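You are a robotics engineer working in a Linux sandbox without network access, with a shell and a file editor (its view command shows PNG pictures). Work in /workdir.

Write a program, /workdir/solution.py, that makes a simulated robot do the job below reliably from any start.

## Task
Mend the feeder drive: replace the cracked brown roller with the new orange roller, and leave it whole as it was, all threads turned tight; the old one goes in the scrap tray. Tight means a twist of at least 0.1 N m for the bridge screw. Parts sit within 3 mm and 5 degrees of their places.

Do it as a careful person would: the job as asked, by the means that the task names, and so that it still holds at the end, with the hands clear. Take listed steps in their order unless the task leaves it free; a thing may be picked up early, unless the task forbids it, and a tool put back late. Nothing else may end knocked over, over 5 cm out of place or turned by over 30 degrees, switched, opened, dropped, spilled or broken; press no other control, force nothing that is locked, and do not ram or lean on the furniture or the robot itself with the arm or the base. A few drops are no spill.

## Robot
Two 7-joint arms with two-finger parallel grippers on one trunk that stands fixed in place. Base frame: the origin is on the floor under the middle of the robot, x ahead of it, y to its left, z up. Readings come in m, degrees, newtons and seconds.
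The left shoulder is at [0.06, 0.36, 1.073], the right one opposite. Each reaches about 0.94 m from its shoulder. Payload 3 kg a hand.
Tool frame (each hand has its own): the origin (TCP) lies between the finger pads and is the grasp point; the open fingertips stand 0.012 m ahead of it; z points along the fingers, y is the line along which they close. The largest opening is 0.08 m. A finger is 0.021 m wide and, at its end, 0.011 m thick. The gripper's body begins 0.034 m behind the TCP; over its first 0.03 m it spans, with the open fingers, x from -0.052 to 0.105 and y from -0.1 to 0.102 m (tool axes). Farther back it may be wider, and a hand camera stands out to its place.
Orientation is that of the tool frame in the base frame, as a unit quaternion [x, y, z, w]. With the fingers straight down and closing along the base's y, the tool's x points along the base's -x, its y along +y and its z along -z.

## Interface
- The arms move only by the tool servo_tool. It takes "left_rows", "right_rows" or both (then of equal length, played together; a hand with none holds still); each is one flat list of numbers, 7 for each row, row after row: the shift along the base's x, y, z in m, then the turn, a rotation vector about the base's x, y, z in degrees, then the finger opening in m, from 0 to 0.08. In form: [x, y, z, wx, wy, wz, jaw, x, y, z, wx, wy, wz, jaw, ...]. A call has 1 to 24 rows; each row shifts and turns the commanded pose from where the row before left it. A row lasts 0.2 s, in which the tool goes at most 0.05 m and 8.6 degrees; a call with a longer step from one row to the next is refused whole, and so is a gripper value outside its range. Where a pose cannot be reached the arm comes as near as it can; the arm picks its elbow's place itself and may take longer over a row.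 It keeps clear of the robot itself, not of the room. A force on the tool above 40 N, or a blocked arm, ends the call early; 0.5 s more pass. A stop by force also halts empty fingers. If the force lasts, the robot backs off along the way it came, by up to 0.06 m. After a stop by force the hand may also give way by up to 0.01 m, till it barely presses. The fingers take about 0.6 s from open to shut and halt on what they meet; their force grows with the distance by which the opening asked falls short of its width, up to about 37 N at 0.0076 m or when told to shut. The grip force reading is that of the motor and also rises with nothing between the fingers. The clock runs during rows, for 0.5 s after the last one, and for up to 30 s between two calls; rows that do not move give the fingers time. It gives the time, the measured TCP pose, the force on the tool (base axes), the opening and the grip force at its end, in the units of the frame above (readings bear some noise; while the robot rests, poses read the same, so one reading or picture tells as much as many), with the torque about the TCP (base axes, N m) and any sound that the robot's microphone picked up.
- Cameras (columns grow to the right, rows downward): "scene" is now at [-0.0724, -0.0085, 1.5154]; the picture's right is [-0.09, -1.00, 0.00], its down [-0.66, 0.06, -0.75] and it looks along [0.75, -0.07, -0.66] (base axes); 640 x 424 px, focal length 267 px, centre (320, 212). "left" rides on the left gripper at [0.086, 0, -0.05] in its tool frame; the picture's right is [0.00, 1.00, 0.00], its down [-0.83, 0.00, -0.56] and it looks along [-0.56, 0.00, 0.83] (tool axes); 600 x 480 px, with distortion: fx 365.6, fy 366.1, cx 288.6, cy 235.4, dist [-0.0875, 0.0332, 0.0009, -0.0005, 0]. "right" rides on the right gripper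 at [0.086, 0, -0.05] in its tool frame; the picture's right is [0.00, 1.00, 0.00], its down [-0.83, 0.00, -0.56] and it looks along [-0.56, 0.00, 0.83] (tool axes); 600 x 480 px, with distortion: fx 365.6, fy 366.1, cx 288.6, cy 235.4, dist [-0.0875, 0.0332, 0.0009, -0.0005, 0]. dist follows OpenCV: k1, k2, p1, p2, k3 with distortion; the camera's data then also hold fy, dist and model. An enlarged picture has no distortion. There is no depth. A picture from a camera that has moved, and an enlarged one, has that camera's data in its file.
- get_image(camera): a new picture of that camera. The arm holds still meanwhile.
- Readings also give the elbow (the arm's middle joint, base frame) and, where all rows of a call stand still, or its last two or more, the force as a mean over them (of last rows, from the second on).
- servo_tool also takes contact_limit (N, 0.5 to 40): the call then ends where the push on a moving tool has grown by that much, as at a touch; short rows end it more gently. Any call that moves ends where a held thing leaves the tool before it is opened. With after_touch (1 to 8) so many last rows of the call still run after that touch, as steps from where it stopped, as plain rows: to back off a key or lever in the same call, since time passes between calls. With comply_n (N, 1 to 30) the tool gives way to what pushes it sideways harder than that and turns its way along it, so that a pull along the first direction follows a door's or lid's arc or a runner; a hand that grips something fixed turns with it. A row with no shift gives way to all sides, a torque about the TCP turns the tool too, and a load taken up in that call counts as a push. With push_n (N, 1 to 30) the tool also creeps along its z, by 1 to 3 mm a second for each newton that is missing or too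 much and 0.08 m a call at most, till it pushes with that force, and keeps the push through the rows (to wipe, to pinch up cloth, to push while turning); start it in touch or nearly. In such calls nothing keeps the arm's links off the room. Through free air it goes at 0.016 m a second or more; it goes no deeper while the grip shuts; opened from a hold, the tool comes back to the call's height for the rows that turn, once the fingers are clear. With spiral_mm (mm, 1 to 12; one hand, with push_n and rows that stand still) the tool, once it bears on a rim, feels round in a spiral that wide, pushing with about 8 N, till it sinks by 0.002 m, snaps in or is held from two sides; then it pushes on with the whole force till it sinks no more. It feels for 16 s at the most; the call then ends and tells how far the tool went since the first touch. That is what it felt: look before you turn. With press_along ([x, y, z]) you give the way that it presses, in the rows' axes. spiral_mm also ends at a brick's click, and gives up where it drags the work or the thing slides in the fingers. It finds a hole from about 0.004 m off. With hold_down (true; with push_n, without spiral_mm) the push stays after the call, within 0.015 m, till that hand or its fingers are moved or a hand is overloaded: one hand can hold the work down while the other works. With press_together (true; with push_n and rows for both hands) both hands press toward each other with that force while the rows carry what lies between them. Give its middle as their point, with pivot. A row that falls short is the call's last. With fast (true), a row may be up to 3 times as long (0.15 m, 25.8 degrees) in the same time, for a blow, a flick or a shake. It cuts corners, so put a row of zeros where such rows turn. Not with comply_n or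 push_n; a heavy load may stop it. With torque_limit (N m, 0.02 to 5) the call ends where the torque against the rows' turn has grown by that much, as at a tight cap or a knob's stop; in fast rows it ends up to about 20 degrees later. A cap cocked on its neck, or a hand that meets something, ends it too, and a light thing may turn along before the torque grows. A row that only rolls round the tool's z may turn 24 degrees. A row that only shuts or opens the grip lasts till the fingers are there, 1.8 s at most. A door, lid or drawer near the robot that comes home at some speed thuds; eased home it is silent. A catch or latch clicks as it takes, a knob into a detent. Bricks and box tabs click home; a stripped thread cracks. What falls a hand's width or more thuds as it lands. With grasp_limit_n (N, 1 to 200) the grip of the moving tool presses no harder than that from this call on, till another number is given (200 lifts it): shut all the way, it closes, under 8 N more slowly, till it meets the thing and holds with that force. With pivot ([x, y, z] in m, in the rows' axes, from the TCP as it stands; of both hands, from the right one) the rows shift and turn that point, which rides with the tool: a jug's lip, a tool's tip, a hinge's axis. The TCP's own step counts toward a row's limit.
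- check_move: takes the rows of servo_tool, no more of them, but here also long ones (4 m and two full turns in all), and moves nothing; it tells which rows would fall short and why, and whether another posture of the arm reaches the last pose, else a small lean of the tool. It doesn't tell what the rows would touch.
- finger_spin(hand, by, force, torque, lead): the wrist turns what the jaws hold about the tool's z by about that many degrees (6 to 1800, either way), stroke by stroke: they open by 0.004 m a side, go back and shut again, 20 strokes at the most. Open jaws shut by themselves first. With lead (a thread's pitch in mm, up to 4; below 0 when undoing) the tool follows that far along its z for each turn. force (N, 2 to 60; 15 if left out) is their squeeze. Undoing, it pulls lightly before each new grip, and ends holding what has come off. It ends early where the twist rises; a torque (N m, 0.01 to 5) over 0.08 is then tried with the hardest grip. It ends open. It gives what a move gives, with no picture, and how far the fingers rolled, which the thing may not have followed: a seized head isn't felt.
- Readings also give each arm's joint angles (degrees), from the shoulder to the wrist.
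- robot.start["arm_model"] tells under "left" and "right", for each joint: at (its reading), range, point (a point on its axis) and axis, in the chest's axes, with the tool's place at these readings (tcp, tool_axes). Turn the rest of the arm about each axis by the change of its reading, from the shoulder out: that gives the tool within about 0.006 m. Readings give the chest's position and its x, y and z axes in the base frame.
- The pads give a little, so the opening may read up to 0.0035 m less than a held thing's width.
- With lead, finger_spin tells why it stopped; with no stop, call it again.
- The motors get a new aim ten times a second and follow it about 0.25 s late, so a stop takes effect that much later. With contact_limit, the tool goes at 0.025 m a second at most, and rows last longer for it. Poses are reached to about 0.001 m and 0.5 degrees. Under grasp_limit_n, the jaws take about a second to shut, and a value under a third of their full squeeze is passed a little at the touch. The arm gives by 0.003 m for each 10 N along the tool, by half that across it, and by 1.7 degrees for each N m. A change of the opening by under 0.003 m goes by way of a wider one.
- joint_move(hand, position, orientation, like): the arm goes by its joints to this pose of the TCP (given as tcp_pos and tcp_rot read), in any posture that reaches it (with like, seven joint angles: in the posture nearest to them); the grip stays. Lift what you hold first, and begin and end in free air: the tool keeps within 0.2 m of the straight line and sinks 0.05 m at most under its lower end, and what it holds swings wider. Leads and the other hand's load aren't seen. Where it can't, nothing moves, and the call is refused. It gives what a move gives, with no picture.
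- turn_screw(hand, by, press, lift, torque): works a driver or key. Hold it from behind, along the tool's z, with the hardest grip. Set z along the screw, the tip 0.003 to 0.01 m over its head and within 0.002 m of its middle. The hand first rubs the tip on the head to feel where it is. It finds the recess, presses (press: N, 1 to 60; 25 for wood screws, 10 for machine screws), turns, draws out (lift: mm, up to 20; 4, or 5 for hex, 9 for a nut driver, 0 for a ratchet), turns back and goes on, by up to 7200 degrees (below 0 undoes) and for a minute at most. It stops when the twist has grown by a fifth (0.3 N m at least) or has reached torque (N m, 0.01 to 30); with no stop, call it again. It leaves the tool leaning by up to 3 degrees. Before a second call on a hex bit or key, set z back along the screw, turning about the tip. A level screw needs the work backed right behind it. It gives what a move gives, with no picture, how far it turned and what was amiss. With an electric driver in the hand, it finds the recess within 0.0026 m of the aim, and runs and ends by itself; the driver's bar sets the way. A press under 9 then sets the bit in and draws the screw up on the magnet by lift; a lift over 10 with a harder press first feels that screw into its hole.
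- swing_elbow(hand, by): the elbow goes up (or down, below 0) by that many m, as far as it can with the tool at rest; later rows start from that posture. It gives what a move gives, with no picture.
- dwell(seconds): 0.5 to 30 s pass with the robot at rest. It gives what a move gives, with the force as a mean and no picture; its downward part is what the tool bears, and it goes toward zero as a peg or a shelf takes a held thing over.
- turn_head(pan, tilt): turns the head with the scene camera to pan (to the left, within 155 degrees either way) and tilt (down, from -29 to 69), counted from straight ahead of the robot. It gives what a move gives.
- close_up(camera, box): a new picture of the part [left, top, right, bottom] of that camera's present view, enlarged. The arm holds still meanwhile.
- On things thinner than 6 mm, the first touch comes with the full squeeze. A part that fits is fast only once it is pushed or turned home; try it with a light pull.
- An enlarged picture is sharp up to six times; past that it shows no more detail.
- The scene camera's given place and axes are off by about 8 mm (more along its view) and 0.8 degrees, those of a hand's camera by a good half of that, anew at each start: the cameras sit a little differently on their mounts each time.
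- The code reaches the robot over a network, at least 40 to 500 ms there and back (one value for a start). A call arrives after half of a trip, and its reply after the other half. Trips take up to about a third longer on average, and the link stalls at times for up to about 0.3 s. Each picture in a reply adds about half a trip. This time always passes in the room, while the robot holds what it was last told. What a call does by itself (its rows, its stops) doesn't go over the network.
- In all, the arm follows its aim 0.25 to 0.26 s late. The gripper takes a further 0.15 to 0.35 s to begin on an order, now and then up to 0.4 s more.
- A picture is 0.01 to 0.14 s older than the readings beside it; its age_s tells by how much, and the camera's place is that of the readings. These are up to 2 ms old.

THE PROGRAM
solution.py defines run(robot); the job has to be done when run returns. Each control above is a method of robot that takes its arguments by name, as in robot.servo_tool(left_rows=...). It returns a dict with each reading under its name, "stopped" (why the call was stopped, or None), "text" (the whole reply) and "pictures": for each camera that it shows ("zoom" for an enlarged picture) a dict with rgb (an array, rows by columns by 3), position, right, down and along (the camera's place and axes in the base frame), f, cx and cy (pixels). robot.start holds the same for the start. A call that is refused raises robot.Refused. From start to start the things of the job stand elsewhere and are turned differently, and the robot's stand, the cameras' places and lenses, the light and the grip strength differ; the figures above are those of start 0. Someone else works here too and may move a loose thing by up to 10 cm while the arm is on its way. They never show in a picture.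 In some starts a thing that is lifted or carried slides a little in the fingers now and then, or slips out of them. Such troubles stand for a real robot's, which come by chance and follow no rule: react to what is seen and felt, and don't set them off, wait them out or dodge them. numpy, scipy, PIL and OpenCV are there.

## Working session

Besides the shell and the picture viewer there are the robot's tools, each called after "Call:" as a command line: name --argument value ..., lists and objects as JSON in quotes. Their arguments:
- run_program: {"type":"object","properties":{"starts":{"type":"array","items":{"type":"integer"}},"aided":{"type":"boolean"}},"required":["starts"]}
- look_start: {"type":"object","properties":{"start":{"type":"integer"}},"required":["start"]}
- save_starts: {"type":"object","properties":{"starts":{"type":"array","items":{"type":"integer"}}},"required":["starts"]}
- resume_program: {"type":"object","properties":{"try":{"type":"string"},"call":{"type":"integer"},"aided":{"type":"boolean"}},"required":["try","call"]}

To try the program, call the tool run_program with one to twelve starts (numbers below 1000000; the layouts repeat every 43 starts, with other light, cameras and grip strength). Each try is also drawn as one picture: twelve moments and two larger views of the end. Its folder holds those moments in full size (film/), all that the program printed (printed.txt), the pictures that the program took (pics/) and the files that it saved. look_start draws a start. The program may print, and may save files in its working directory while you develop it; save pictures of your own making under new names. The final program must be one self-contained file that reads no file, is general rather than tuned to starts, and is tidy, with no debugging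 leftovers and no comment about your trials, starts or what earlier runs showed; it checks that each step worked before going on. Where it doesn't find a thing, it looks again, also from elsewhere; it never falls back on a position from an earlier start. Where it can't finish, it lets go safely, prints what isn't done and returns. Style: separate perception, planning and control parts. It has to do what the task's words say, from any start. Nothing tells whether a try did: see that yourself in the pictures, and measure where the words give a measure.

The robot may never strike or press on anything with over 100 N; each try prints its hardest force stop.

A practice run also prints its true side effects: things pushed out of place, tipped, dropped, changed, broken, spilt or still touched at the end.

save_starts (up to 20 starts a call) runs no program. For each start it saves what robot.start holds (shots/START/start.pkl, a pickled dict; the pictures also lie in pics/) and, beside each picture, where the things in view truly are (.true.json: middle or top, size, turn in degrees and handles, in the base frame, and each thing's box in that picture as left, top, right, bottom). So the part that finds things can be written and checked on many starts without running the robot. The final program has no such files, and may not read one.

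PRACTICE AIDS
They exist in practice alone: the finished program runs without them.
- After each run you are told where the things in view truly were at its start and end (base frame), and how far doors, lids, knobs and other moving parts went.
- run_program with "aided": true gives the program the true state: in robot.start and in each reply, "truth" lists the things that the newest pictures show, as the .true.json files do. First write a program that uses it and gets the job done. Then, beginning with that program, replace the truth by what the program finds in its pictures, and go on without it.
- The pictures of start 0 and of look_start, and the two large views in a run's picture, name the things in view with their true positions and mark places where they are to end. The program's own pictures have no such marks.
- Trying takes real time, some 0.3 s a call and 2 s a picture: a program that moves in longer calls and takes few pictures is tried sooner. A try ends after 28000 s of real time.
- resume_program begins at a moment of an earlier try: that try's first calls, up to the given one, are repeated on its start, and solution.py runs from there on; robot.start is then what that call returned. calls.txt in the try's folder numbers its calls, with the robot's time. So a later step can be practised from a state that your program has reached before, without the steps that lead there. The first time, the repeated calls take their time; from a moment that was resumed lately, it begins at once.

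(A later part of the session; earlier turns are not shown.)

Call:
run_program --starts '[29,30,31,32,33,34]'

```text
start 29: the program ran to its end; ended at 875 s after 464 calls; force stops 0; side effects: none; picture: runs/073_start29/film.png
truly, at the start (base frame, m): feeder drive base middle [0.67, -0.053, 0.767], turned -55.0 degrees; tape sprocket middle [0.657, -0.034, 0.772], turned -55.0 degrees; new orange roller middle [0.707, -0.273, 0.749], turned 69.0 degrees; brass spacer middle [0.682, -0.071, 0.781], turned -55.0 degrees; steel bridge middle [0.67, -0.053, 0.797], turned -55.0 degrees; bridge screw middle [0.629, 0.004, 0.789], turned -55.0 degrees; bridge screw middle [0.71, -0.11, 0.789], turned -55.0 degrees; cracked brown roller middle [0.682, -0.071, 0.768], turned -55.0 degrees; scrap top [0.8, 0.25, 0.744], turned -90.0 degrees; cross screwdriver middle [0.782, -0.306, 0.846], turned -107.0 degrees; scrap tray middle [0.8, 0.25, 0.755], turned -90.0 degrees
truly, at the end (base frame, m): feeder drive base middle [0.673, -0.052, 0.767], turned -54.0 degrees; tape sprocket middle [0.66, -0.034, 0.772], turned -54.0 degrees; new orange roller middle [0.685, -0.07, 0.768], turned -169.0 degrees; brass spacer middle [0.686, -0.07, 0.781], turned -43.0 degrees; steel bridge middle [0.673, -0.052, 0.797], turned -54.0 degrees; bridge screw middle [0.714, -0.109, 0.789], turned -47.0 degrees; cracked brown roller middle [0.799, 0.247, 0.753], turned -144.0 degrees; scrap top [0.8, 0.25, 0.744], turned -90.0 degrees; cross screwdriver middle [0.777, -0.308, 0.846], turned -69.0 degrees
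Trying to put on the new roller: the new roller slipped out of the fingers
Trying to tighten the screws: the screwdriver slipped out of the fingers
The feeder drive is mended.
real 1037 s, calls 464

start 30: the program ran to its end; ended at 1283 s after 558 calls; force stops 0; side effects: none; picture: runs/073_start30/film.png
truly, at the start (base frame, m): feeder drive base middle [0.685, -0.054, 0.767], turned -76.0 degrees; tape sprocket middle [0.68, -0.032, 0.772], turned -76.0 degrees; new orange roller middle [0.718, -0.301, 0.749], turned -40.0 degrees; brass spacer middle [0.691, -0.076, 0.781], turned -76.0 degrees; steel bridge middle [0.685, -0.054, 0.797], turned -76.0 degrees; bridge screw middle [0.668, 0.014, 0.789], turned -76.0 degrees; bridge screw middle [0.702, -0.122, 0.789], turned -76.0 degrees; cracked brown roller middle [0.691, -0.076, 0.768], turned -76.0 degrees; scrap top [0.8, 0.15, 0.744], turned -90.0 degrees; cross screwdriver middle [0.782, -0.406, 0.846], turned -107.0 degrees; scrap tray middle [0.8, 0.15, 0.755], turned -90.0 degrees
truly, at the end (base frame, m): feeder drive base middle [0.684, -0.056, 0.767], turned -75.0 degrees; tape sprocket middle [0.678, -0.034, 0.772], turned -74.0 degrees; new orange roller middle [0.69, -0.077, 0.768], turned 70.0 degrees; brass spacer middle [0.69, -0.077, 0.781], turned -75.0 degrees; steel bridge middle [0.684, -0.055, 0.797], turned -74.0 degrees; bridge screw middle [0.666, 0.012, 0.789], turned -110.0 degrees; bridge screw middle [0.703, -0.123, 0.789], turned -41.0 degrees; cracked brown roller middle [0.802, 0.151, 0.753], turned -15.0 degrees; scrap top [0.801, 0.15, 0.744], turned -90.0 degrees
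Trying to tighten the screws: the screwdriver slipped out of the fingers
Trying to tighten the screws: can't find the fallen screwdriver
Trying to tighten the screws: can't find the fallen screwdriver
Not done: tighten the screws; put the screwdriver back; put the drive back in its place
real 1364 s, calls 558

start 31: the program ran to its end; ended at 978 s after 449 calls; force stops 0; side effects: none; picture: runs/073_start31/film.png
truly, at the start (base frame, m): feeder drive base middle [0.66, -0.033, 0.767], turned -77.0 degrees; tape sprocket middle [0.655, -0.011, 0.772], turned -77.0 degrees; new orange roller middle [0.656, -0.263, 0.749], turned -39.0 degrees; brass spacer middle [0.665, -0.055, 0.781], turned -77.0 degrees; steel bridge middle [0.66, -0.033, 0.797], turned -77.0 degrees; bridge screw middle [0.644, 0.035, 0.789], turned -77.0 degrees; bridge screw middle [0.675, -0.102, 0.789], turned -77.0 degrees; cracked brown roller middle [0.665, -0.055, 0.768], turned -77.0 degrees; scrap top [0.8, 0.25, 0.744], turned -90.0 degrees; cross screwdriver middle [0.782, -0.306, 0.846], turned -107.0 degrees; scrap tray middle [0.8, 0.25, 0.755], turned -90.0 degrees
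truly, at the end (base frame, m): feeder drive base middle [0.66, -0.033, 0.767], turned -77.0 degrees; tape sprocket middle [0.655, -0.011, 0.772], turned -77.0 degrees; new orange roller middle [0.665, -0.055, 0.768], turned 125.0 degrees; brass spacer middle [0.665, -0.056, 0.781], turned -81.0 degrees; steel bridge middle [0.66, -0.033, 0.797], turned -77.0 degrees; bridge screw middle [0.676, -0.102, 0.789], turned 82.0 degrees; cracked brown roller middle [0.805, 0.249, 0.753], turned -2.0 degrees; scrap top [0.801, 0.25, 0.744], turned -90.0 degrees; cross screwdriver middle [0.777, -0.306, 0.846], turned -80.0 degrees
Trying to put on the new roller: the new roller slipped out of the fingers
Trying to put on the new roller: something is in the way of the new roller
The feeder drive is mended.
real 1169 s, calls 449

start 32: the program ran to its end; ended at 1291 s after 552 calls; force stops 0; side effects: none; picture: runs/073_start32/film.png
truly, at the start (base frame, m): feeder drive base middle [0.691, -0.186, 0.767], turned -88.0 degrees; tape sprocket middle [0.69, -0.163, 0.772], turned -88.0 degrees; new orange roller middle [0.829, -0.28, 0.749], turned 60.0 degrees; brass spacer middle [0.692, -0.208, 0.781], turned -88.0 degrees; steel bridge middle [0.691, -0.186, 0.797], turned -88.0 degrees; bridge screw middle [0.689, -0.116, 0.789], turned -88.0 degrees; bridge screw middle [0.693, -0.256, 0.789], turned -88.0 degrees; cracked brown roller middle [0.692, -0.208, 0.768], turned -88.0 degrees; scrap top [0.8, 0.15, 0.744], turned -90.0 degrees; cross screwdriver middle [0.782, -0.406, 0.846], turned -107.0 degrees; scrap tray middle [0.8, 0.15, 0.755], turned -90.0 degrees
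truly, at the end (base frame, m): feeder drive base middle [0.69, -0.183, 0.767], turned -88.0 degrees; tape sprocket middle [0.689, -0.16, 0.772], turned -88.0 degrees; new orange roller middle [0.691, -0.205, 0.768], turned 97.0 degrees; brass spacer middle [0.691, -0.205, 0.781], turned -21.0 degrees; steel bridge middle [0.69, -0.182, 0.797], turned -88.0 degrees; bridge screw middle [0.688, -0.113, 0.789], turned 81.0 degrees; bridge screw middle [0.693, -0.252, 0.789], turned 133.0 degrees; cracked brown roller middle [0.803, 0.149, 0.753], turned -147.0 degrees; scrap top [0.8, 0.15, 0.744], turned -90.0 degrees
Trying to take out the second screw: the right hand was stopped on its way
Trying to put in the first screw: the screw has tipped in the fingers
Trying to put the screwdriver back: the screwdriver slipped out of the fingers
TIME CAP
real 1409 s, calls 552

start 33: the program ran to its end; ended at 935 s after 487 calls; force stops 0; side effects: none; picture: runs/073_start33/film.png
truly, at the start (base frame, m): feeder drive base middle [0.711, 0.01, 0.767], turned -137.0 degrees; tape sprocket middle [0.727, 0.026, 0.772], turned -137.0 degrees; new orange roller middle [0.744, -0.219, 0.749], turned -131.0 degrees; brass spacer middle [0.695, -0.005, 0.781], turned -137.0 degrees; steel bridge middle [0.711, 0.01, 0.797], turned -137.0 degrees; bridge screw middle [0.762, 0.058, 0.789], turned -137.0 degrees; bridge screw middle [0.66, -0.038, 0.789], turned -137.0 degrees; cracked brown roller middle [0.695, -0.005, 0.768], turned -137.0 degrees; scrap top [0.8, 0.25, 0.744], turned -90.0 degrees; cross screwdriver middle [0.782, -0.306, 0.846], turned -107.0 degrees; scrap tray middle [0.8, 0.25, 0.755], turned -90.0 degrees
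truly, at the end (base frame, m): feeder drive base middle [0.709, 0.012, 0.767], turned -137.0 degrees; tape sprocket middle [0.726, 0.027, 0.772], turned -137.0 degrees; new orange roller middle [0.693, -0.003, 0.768], turned -81.0 degrees; steel bridge middle [0.71, 0.012, 0.797], turned 42.0 degrees; bridge screw middle [0.658, -0.036, 0.789], turned -24.0 degrees; cracked brown roller middle [0.804, 0.248, 0.753], turned 111.0 degrees; scrap top [0.8, 0.25, 0.744], turned -90.0 degrees; cross screwdriver middle [0.782, -0.308, 0.846], turned -139.0 degrees
Trying to take out the first screw: the right hand was stopped on its way
Trying to take off the bridge: the bridge slipped out of the fingers
Trying to put on the new roller: the new roller slipped out of the fingers
The feeder drive is mended.
real 1136 s, calls 487

start 34: the program ran to its end; ended at 1094 s after 542 calls; force stops 0; side effects: none; picture: runs/073_start34/film.png
truly, at the start (base frame, m): feeder drive base middle [0.679, -0.006, 0.767], turned -114.0 degrees; tape sprocket middle [0.688, 0.014, 0.772], turned -114.0 degrees; new orange roller middle [0.661, -0.184, 0.749], turned 22.0 degrees; brass spacer middle [0.67, -0.027, 0.781], turned -114.0 degrees; steel bridge middle [0.679, -0.006, 0.797], turned -114.0 degrees; bridge screw middle [0.707, 0.058, 0.789], turned -114.0 degrees; bridge screw middle [0.65, -0.07, 0.789], turned -114.0 degrees; cracked brown roller middle [0.67, -0.027, 0.768], turned -114.0 degrees; scrap top [0.8, 0.25, 0.744], turned -90.0 degrees; scrap tray middle [0.8, 0.25, 0.755], turned -90.0 degrees; cross screwdriver middle [0.782, -0.306, 0.846], turned -107.0 degrees
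truly, at the end (base frame, m): feeder drive base middle [0.678, -0.008, 0.767], turned -114.0 degrees; tape sprocket middle [0.687, 0.013, 0.772], turned -114.0 degrees; new orange roller middle [0.669, -0.028, 0.768], turned 123.0 degrees; steel bridge middle [0.678, -0.007, 0.797], turned -114.0 degrees; bridge screw middle [0.65, -0.072, 0.789], turned 87.0 degrees; cracked brown roller middle [0.802, 0.248, 0.753], turned -180.0 degrees; scrap top [0.8, 0.249, 0.744], turned -90.0 degrees; cross screwdriver middle [0.781, -0.305, 0.846], turned -104.0 degrees
Trying to take out the first screw: the right hand was stopped on its way
The feeder drive is mended.
real 1325 s, calls 542
```

```bash
cd /workdir; for s in 30 32; do echo "=== $s"; n=$(grep -n "screwdriver slipped" runs/073_start$s/log.txt | head -1 | cut -d: -f1); sed -n "$((n-32)),$((n+45))p" runs/073_start$s/log.txt | grep -v "T: *$" | cut -c1-210; done
```

```text
=== 30
358 r put_in.run_in.grip t656 [665.9  12.5 804.9] y210/0.2 F [-0.9, 1.0, 0.0] Mz -0.03 g 0.0095 j-3,62,47 
359 r put_in.run_in t660 [667.3  11.5 803.4] y-19/0.5 F [-0.7, 0.3, 1.4] Mz 0.06 g 0.0095 j22,49,12 stopped in row 11 (right hand): the torque grew by the amount asked; the commanded pose is now the measured on
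360 r run_in.swing_back.grip t661 [667.3  11.5 803.4] y-19/0.5 F [-0.6, 0.0, 0.5] Mz 0.0 g 0.0185 j22,49,12 
361 r put_in.run_in.swing_back t664 [666.3  12.4 805.6] y210/0.8 F [-0.7, 0.3, 0.0] Mz -0.01 g 0.0185 j-3,62,47 
362 r run_in.swing_back.move t665 [666.9  11.8 804.1] y210/0.0 F [-0.2, 0.2, 0.1] Mz -0.02 g 0.0185 j-4,62,47 
363 r put_in.run_in.grip t667 [666.7  12.2 804.2] y209/0.2 F [-0.6, 1.0, 1.7] Mz 0.01 g 0.0096 j-4,62,47 
364 r put_in.run_in t668 [667.   12.3 804.9] y189/0.0 F [2.1, 1.1, 0.5] Mz 0.03 g 0.0091 j-2,60,44 stopped in row 3 (right hand): the torque grew by the amount asked; the commanded pose is now the measured one
365 r run_in.screw_holds.feel t669 [667.   12.3 804.9] y189/0.1 F [-0.6, 0.1, 0.3] Mz -0.04 g 0.0091 j-2,60,44 stopped in row 2 (right hand): touch
366 r run_in.screw_holds.feel t670 [667.   12.4 804.9] y189/0.1 F [-0.5, 0.0, 0.2] Mz -0.03 g 0.0091 j-2,60,44 stopped in row 3 (right hand): touch
367 r run_in.screw_holds.move t671 [667.   12.4 804.9] y189/0.1 F [0.1, -0.1, -0.3] Mz -0.04 g 0.0091 j-2,60,44 
368 r run_in.leave_screw.grip t673 [667.   12.4 804.9] y189/0.1 F [0.1, 0.5, 0.3] Mz 0.01 g 0.0193 j-2,60,44 
369 r run_in.leave_screw.move t674 [667.7  11.8 835.6] y189/0.1 F [0.8, 0.7, 0.2] Mz 0.02 g 0.0193 j-2,57,46 
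370 r run_in.leave_screw.roll t676 [668.   11.2 833.7] y14/0.2 F [0.3, 0.9, 0.2] Mz 0.01 g 0.0193 j18,47,17 
===== 370 tighten the screws
371 r take_driver.sight_driver.travel t682 [ 780.1 -404.1  982.6] y15/0.3 F [-0.1, 0.5, -0.2] Mz 0.02 g 0.0594 j-13,36,13 
372 r take_driver.sight_driver.travel t682 [ 780.  -403.9  982.5] y15/0.3 F [0.9, -0.3, -0.5] Mz -0.02 g 0.0594 j-13,36,13 
373 get_image right ready_driver.take_driver.sight_driver
      search yellow [ 791. -399.  740.] y0 q1.29
374 r ready_driver.take_driver.move t684 [ 783.5 -401.8  968.3] y15/0.5 F [-0.1, -0.9, 0.9] Mz 0.01 g 0.0594 j-13,38,13 
375 r ready_driver.take_driver.feel t687 [ 783.6 -401.8  922.5] y15/0.4 F [0.5, 0.1, -1.0] Mz 0.0 g 0.0594 j-12,41,12 
376 r ready_driver.take_driver.grip t689 [ 783.7 -401.8  922.6] y15/0.5 F [-0.1, 0.1, -0.2] Mz -0.01 g 0.0291 j-12,41,12 
377 r ready_driver.take_driver.feel t694 [ 784.  -402.1 1034. ] y15/0.5 F [-0.1, -0.8, -1.7] Mz -0.01 g 0.0291 j-12,35,12 
378 r ready_driver.measure_tip.travel t698 [ 793.9 -484.3  947.7] y15/0.0 F [1.0, 0.1, -0.9] Mz 0.01 g 0.0291 j-17,43,10 
379 r ready_driver.measure_tip.feel t702 [ 795.4 -485.   917.3] y15/0.0 F [-0.5, -0.6, -0.1] Mz 0.03 g 0.0291 j-16,45,10 stopped in row 18 (right hand): touch
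380 r ready_driver.measure_tip.move t703 [ 794.7 -484.1  931.9] y15/0.0 F [-0.1, 0.3, -1.6] Mz -0.04 g 0.0291 j-16,44,10 
381 close_up right tighten.ready_driver.measure_tip
382 r ready_driver.measure_tip.move t705 [ 794.4 -485.4  946.8] y15/0.1 F [1.0, -0.3, -1.1] Mz 0.01 g 0.0291 j-16,43,10 
383 r tighten.sight_drive.travel t710 [ 708.  -137.7 1025.1] y34/1.6 F [-0.7, 1.1, 0.2] Mz 0.0 g 0.0 j3,26,19 heard: thud | stopped in row 24 (right hand): the held thing left the tool; the commanded pose is no
!!! Trying to tighten the screws: the screwdriver slipped out of the fingers
384 l recover.withdraw.grip t711 [ 448.7  449.1 1080.8] y-0/0.3 F [0.2, 0.4, 0.3] Mz -0.02 g 0.0462 j3,-27,-15 
385 r recover.withdraw.grip t713 [ 708.8 -142.7 1025.8] y34/1.7 F [-0.1, 0.3, -0.3] Mz 0.01 g 0.0193 j3,27,19 
386 r recover.withdraw t715 [ 710.  -140.1 1074.6] y34/1.7 F [0.5, -0.4, -1.4] Mz 0.0 g 0.0193 j3,25,20 
387 r take_driver.sight_driver.travel t719 [ 785.4 -404.9  981.4] y15/0.2 F [-0.3, 0.0, 0.5] Mz 0.01 g 0.0602 j-10,37,9 
388 get_image right ready_driver.take_driver.sight_driver
      search yellow [ 744. -441.  740.] y0 q0.00
      holder [ 783.6 -401.3] [[778.4, -400.7]] [1.53]
389 r find.leads.travel t722 [ 754.3 -405.4  935.5] y0/0.2 F [0.8, -0.3, 0.8] Mz 0.0 g 0.0802 j-9,34,6 
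390 get_image right grab.find.leads
      search yellow [ 625. -564.  740.] y-180 q0.00
      search yellow [ 625. -564.  740.] y-180 q0.00
391 r find.leads.travel t728 [ 785.4 -433.2  935.2] y90/0.2 F [0.2, -0.3, -0.7] Mz -0.01 g 0.0802 j-22,42,22 
392 get_image right grab.find.leads
      search yellow [ 791. -246.  740.] y-12 q0.00
      search yellow [ 791. -246.  740.] y-12 q0.00
393 r find.leads.travel t735 [ 768.8 -377.9  986.2] y-60/0.3 F [0.8, -0.5, 0.4] Mz 0.0 g 0.0802 j0,33,-3 
394 r find.leads.travel t736 [ 768.8 -377.8  986. ] y-60/0.0 F [0.1, -0.3, -0.8] Mz -0.02 g 0.0802 j0,33,-2 
395 get_image right grab.find.leads
      search yellow [ 625. -564.  740.] y-180 q0.00
      search yellow [ 625. -564.  740.] y-180 q0.00
396 r find.leads.travel t743 [ 807.1 -403.7  999.4] y123/0.2 F [0.1, 0.3, -0.3] Mz -0.02 g 0.0802 j-21,44,27 
397 r find.leads.travel t746 [ 816.7 -410.4  994.1] y170/0.2 F [-0.9, 0.5, -0.2] Mz 0.02 g 0.0802 j-23,48,33 
398 get_image right grab.find.leads
      search yellow [ 625. -564.  740.] y-180 q0.00
      search yellow [ 625. -564.  740.] y-180 q0.00
399 r find.leads.travel t754 [ 764.2 -404.5  940. ] y24/0.3 F [0.5, 0.8, 0.4] Mz -0.03 g 0.0802 j-12,36,10 
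400 r find.leads.travel t756 [ 755.3 -402.8 1007.3] y0/0.3 F [0.3, 0.5, -0.5] Mz -0.01 g 0.0802 j-8,30,6 
401 get_image right grab.find.leads
      search yellow [ 625. -564.  740.] y-180 q0.00
      search yellow [ 625. -564.  740.] y-180 q0.00
402 r find.leads.travel t762 [ 783.3 -434.9 1010.7] y90/0.1 F [-0.1, 0.5, -0.1] Mz -0.01 g 0.0802 j-20,38,20 
403 get_image right grab.find.leads
      search yellow [ 625. -564.  740.] y-180 q0.00
      search yellow [ 625. -564.  740.] y-180 q0.00
404 r find.leads.travel t770 [ 773.9 -381.6 1002. ] y-52/0.5 F [-0.6, -0.4, -1.1] Mz 0.0 g 0.0802 j-0,33,-2 
405 r find.leads.travel t771 [ 773.7 -377.3 1012.2] y-60/0.3 F [0.5, 0.7, 0.9] Mz 0.0 g 0.0802 j1,33,-3 
406 get_image right grab.find.leads
=== 32
459 r ready_driver.measure_tip.travel t1029 [ 778.2 -319.5  944.3] y44/0.4 F [-0.4, -0.2, -2.2] Mz 0.02 g 0.0288 j-0,37,4 
460 r ready_driver.measure_tip.feel t1033 [ 778.1 -319.6  919.2] y44/0.4 F [0.6, -0.4, -0.4] Mz 0.02 g 0.0288 j-0,39,4 stopped in row 15 (right hand): touch
461 r ready_driver.measure_tip.move t1035 [ 777.9 -320.6  934.4] y44/0.4 F [-1.0, -0.5, -1.5] Mz 0.01 g 0.0288 j-0,38,4 
462 close_up right tighten.ready_driver.measure_tip
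463 r ready_driver.measure_tip.move t1037 [ 777.6 -323.   949.7] y44/0.5 F [0.0, 0.6, -1.4] Mz -0.02 g 0.0288 j-0,37,4 
464 r tighten.sight_drive.travel t1042 [ 687.2 -112.8  993.3] y22/1.8 F [-0.3, -0.3, -0.2] Mz 0.0 g 0.0288 j16,25,6 
465 get_image right tighten_screws.tighten.sight_drive
      fit fit_drive [ 689.3 -182.2  740.8] y-87.8/0.2 q0.92 d [-1.3 -0.4  0.6]
466 r tighten_screws.tighten.move t1047 [ 688.5 -114.7  984.1] y130/1.6 F [-0.3, 0.4, -0.8] Mz -0.02 g 0.0288 j2,28,23 
467 r tighten_screws.tighten.move t1048 [ 686.3 -113.6  980.9] y130/1.6 F [0.2, 0.0, 0.0] Mz 0.03 g 0.0288 j1,28,23 
468 r tighten_screws.tighten.move t1050 [ 688.1 -113.6  977.1] y130/1.6 F [-0.2, 0.1, -0.8] Mz -0.01 g 0.0288 j2,29,23 
469 r tighten_screws.tighten t1052 [ 688.3 -113.7  972.4] y130/1.6 F [-1.3, 0.4, 9.0] Mz 0.0 g 0.0288 j2,29,23 
470 r tighten_screws.tighten t1054 [ 688.5 -113.9  972. ] y94/1.7 F [-0.2, -0.6, 0.2] Mz -0.02 g 0.0288 j6,28,17 stopped in row 6 (right hand): the torque grew by the amount asked; the commanded pose is now the
471 r tighten_screws.tighten t1056 [ 688.1 -112.   972.7] y89/1.5 F [-1.3, -1.5, 8.5] Mz 0.14 g 0.0288 j7,28,16 
472 r tighten_screws.tighten t1058 [ 690.  -112.9  972.8] y83/1.4 F [-1.0, -1.2, 10.4] Mz 0.29 g 0.0288 j8,28,15 
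473 r tighten_screws.tighten t1059 [ 689.6 -112.8  972.8] y85/1.4 F [-1.0, 0.3, 10.4] Mz -0.01 g 0.0288 j8,28,16 
474 r tighten_screws.tighten.feel t1061 [ 687.9 -113.3  981.1] y85/1.5 F [0.2, 0.1, -0.7] Mz 0.03 g 0.0288 j8,27,16 
===== 474 put the screwdriver back
475 r return_driver.measure_tip.travel t1066 [ 794.4 -290.8  942. ] y85/0.3 F [-1.0, -0.2, -1.9] Mz 0.03 g 0.0288 j-3,42,11 
476 r return_driver.measure_tip.feel t1070 [ 793.  -290.4  917.8] y85/0.3 F [-0.9, 0.1, 0.4] Mz -0.01 g 0.0288 j-3,43,11 stopped in row 14 (right hand): touch
477 r return_driver.measure_tip.move t1072 [ 793.  -290.6  934.4] y85/0.3 F [-0.4, 0.2, 0.4] Mz 0.03 g 0.0288 j-3,42,11 
478 close_up right return_driver.measure_tip
479 r return_driver.measure_tip.move t1074 [ 793.7 -291.4  947.9] y85/0.3 F [0.7, -0.2, -0.3] Mz -0.02 g 0.0288 j-3,41,11 
480 r return_driver.travel t1078 [ 780.8 -344.  1028.2] y37/1.3 F [-0.3, -0.4, -0.4] Mz -0.04 g 0.0 j-1,33,3 stopped in row 13 (right hand): the held thing left the tool; the commanded pose is now the measured 
!!! Trying to put the screwdriver back: the screwdriver slipped out of the fingers
481 l recover.withdraw.grip t1079 [ 447.1  449.7 1079.7] y-0/0.3 F [0.4, -0.3, 0.1] Mz 0.0 g 0.0464 j2,-28,-14 
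482 r recover.withdraw.grip t1081 [ 781.  -343.8 1028.3] y37/1.3 F [0.1, -0.3, 0.1] Mz -0.02 g 0.0188 j-1,33,3 
483 r recover.withdraw t1083 [ 780.5 -343.1 1078.5] y37/1.3 F [0.2, -0.3, -0.2] Mz 0.0 g 0.0188 j-1,32,3 
484 r return_driver.sight_driver.travel t1086 [ 780.5 -401.6  982.8] y15/0.4 F [0.6, -0.4, 0.5] Mz 0.01 g 0.0604 j-2,36,-2 
485 get_image right return_driver.sight_driver
      search yellow [ 743. -442.  740.] y0 q0.40
      holder [ 782.8 -402.2] [[768.8, -421.5], [775.9, -378.6], [788.2, -379.0]] [0.16 0.38 0.21]
486 r find.leads.travel t1089 [ 753.9 -402.   936. ] y-0/0.4 F [-0.1, 0.9, -0.6] Mz 0.03 g 0.0801 j0,33,-4 
487 get_image right grab.find.leads
      search yellow [ 809. -476.  740.] y-140 q0.38
      search yellow [ 831. -472.  740.] y144 q0.36
488 r find.close_in.travel t1097 [ 834.5 -504.4  905.5] y130/8.3 F [-0.2, -0.1, 0.1] Mz -0.04 g 0.0496 j-18,52,14 
489 get_image right grab.find.close_in
      fit fit_part [ 811.8 -470.1  749.5] y1.2/0.0 q0.04 d [ 2.8  5.6 -1. ]
      fit fit_part [ 811.8 -469.4  749. ] y2.1/0.0 q0.02 d [-0.   0.6 -0.4]
      search yellow [ 780. -464.  740.] y52 q0.48
      locate fallen screwdriver None
490 r find.close_in.travel t1101 [ 821.9 -490.9  907.1] y130/0.2 F [-0.8, 0.0, 0.0] Mz 0.0 g 0.0496 j-19,54,16 
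491 get_image right grab.find.close_in
      fit fit_part [ 812.3 -474.2  750.4] y-0.3/0.0 q0.03 d [ 3.3  1.6 -0.1]
      fit fit_part [ 812.3 -472.5  751.6] y0.7/0.0 q0.03 d [0.  1.7 1.2]
      search yellow [ 780. -462.  740.] y52 q0.48
      locate fallen screwdriver None
492 r find.close_in.travel t1107 [ 783.4 -538.3  908.1] y54/7.9 F [-0.1, 0.6, -0.6] Mz -0.01 g 0.0496 j-13,48,1 
493 get_image right grab.find.close_in
      fit fit_part [ 831.  -471.7  750.5] y0.0/0.0 q0.00 d [0. 0. 0.]
      fit fit_part [ 831.  -471.7  750.5] y0.0/0.0 q0.00 d [0. 0. 0.]
      search yellow [ 787. -468.  740.] y-36 q0.10
      locate fallen screwdriver None
494 r find.close_in.travel t1112 [ 767.4 -557.8  905.7] y54/7.9 F [-0.3, 0.7, -0.3] Mz 0.04 g 0.0496 j-14,46,0 
495 get_image right grab.find.close_in
      fit fit_part [ 831.  -471.7  750.5] y0.0/0.0 q0.00 d [0. 0. 0.]
      fit fit_part [ 831.  -471.7  750.5] y0.0/0.0 q0.00 d [0. 0. 0.]
      search yellow [ 792. -459.  740.] y-36 q0.16
      locate fallen screwdriver None
496 r find.leads.travel t1117 [ 783.3 -432.7  935.9] y90/0.1 F [0.5, -0.1, 0.1] Mz -0.02 g 0.0799 j-14,40,11 
497 get_image right grab.find.leads
      search yellow [ 763. -498.  740.] y-40 q0.22
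```

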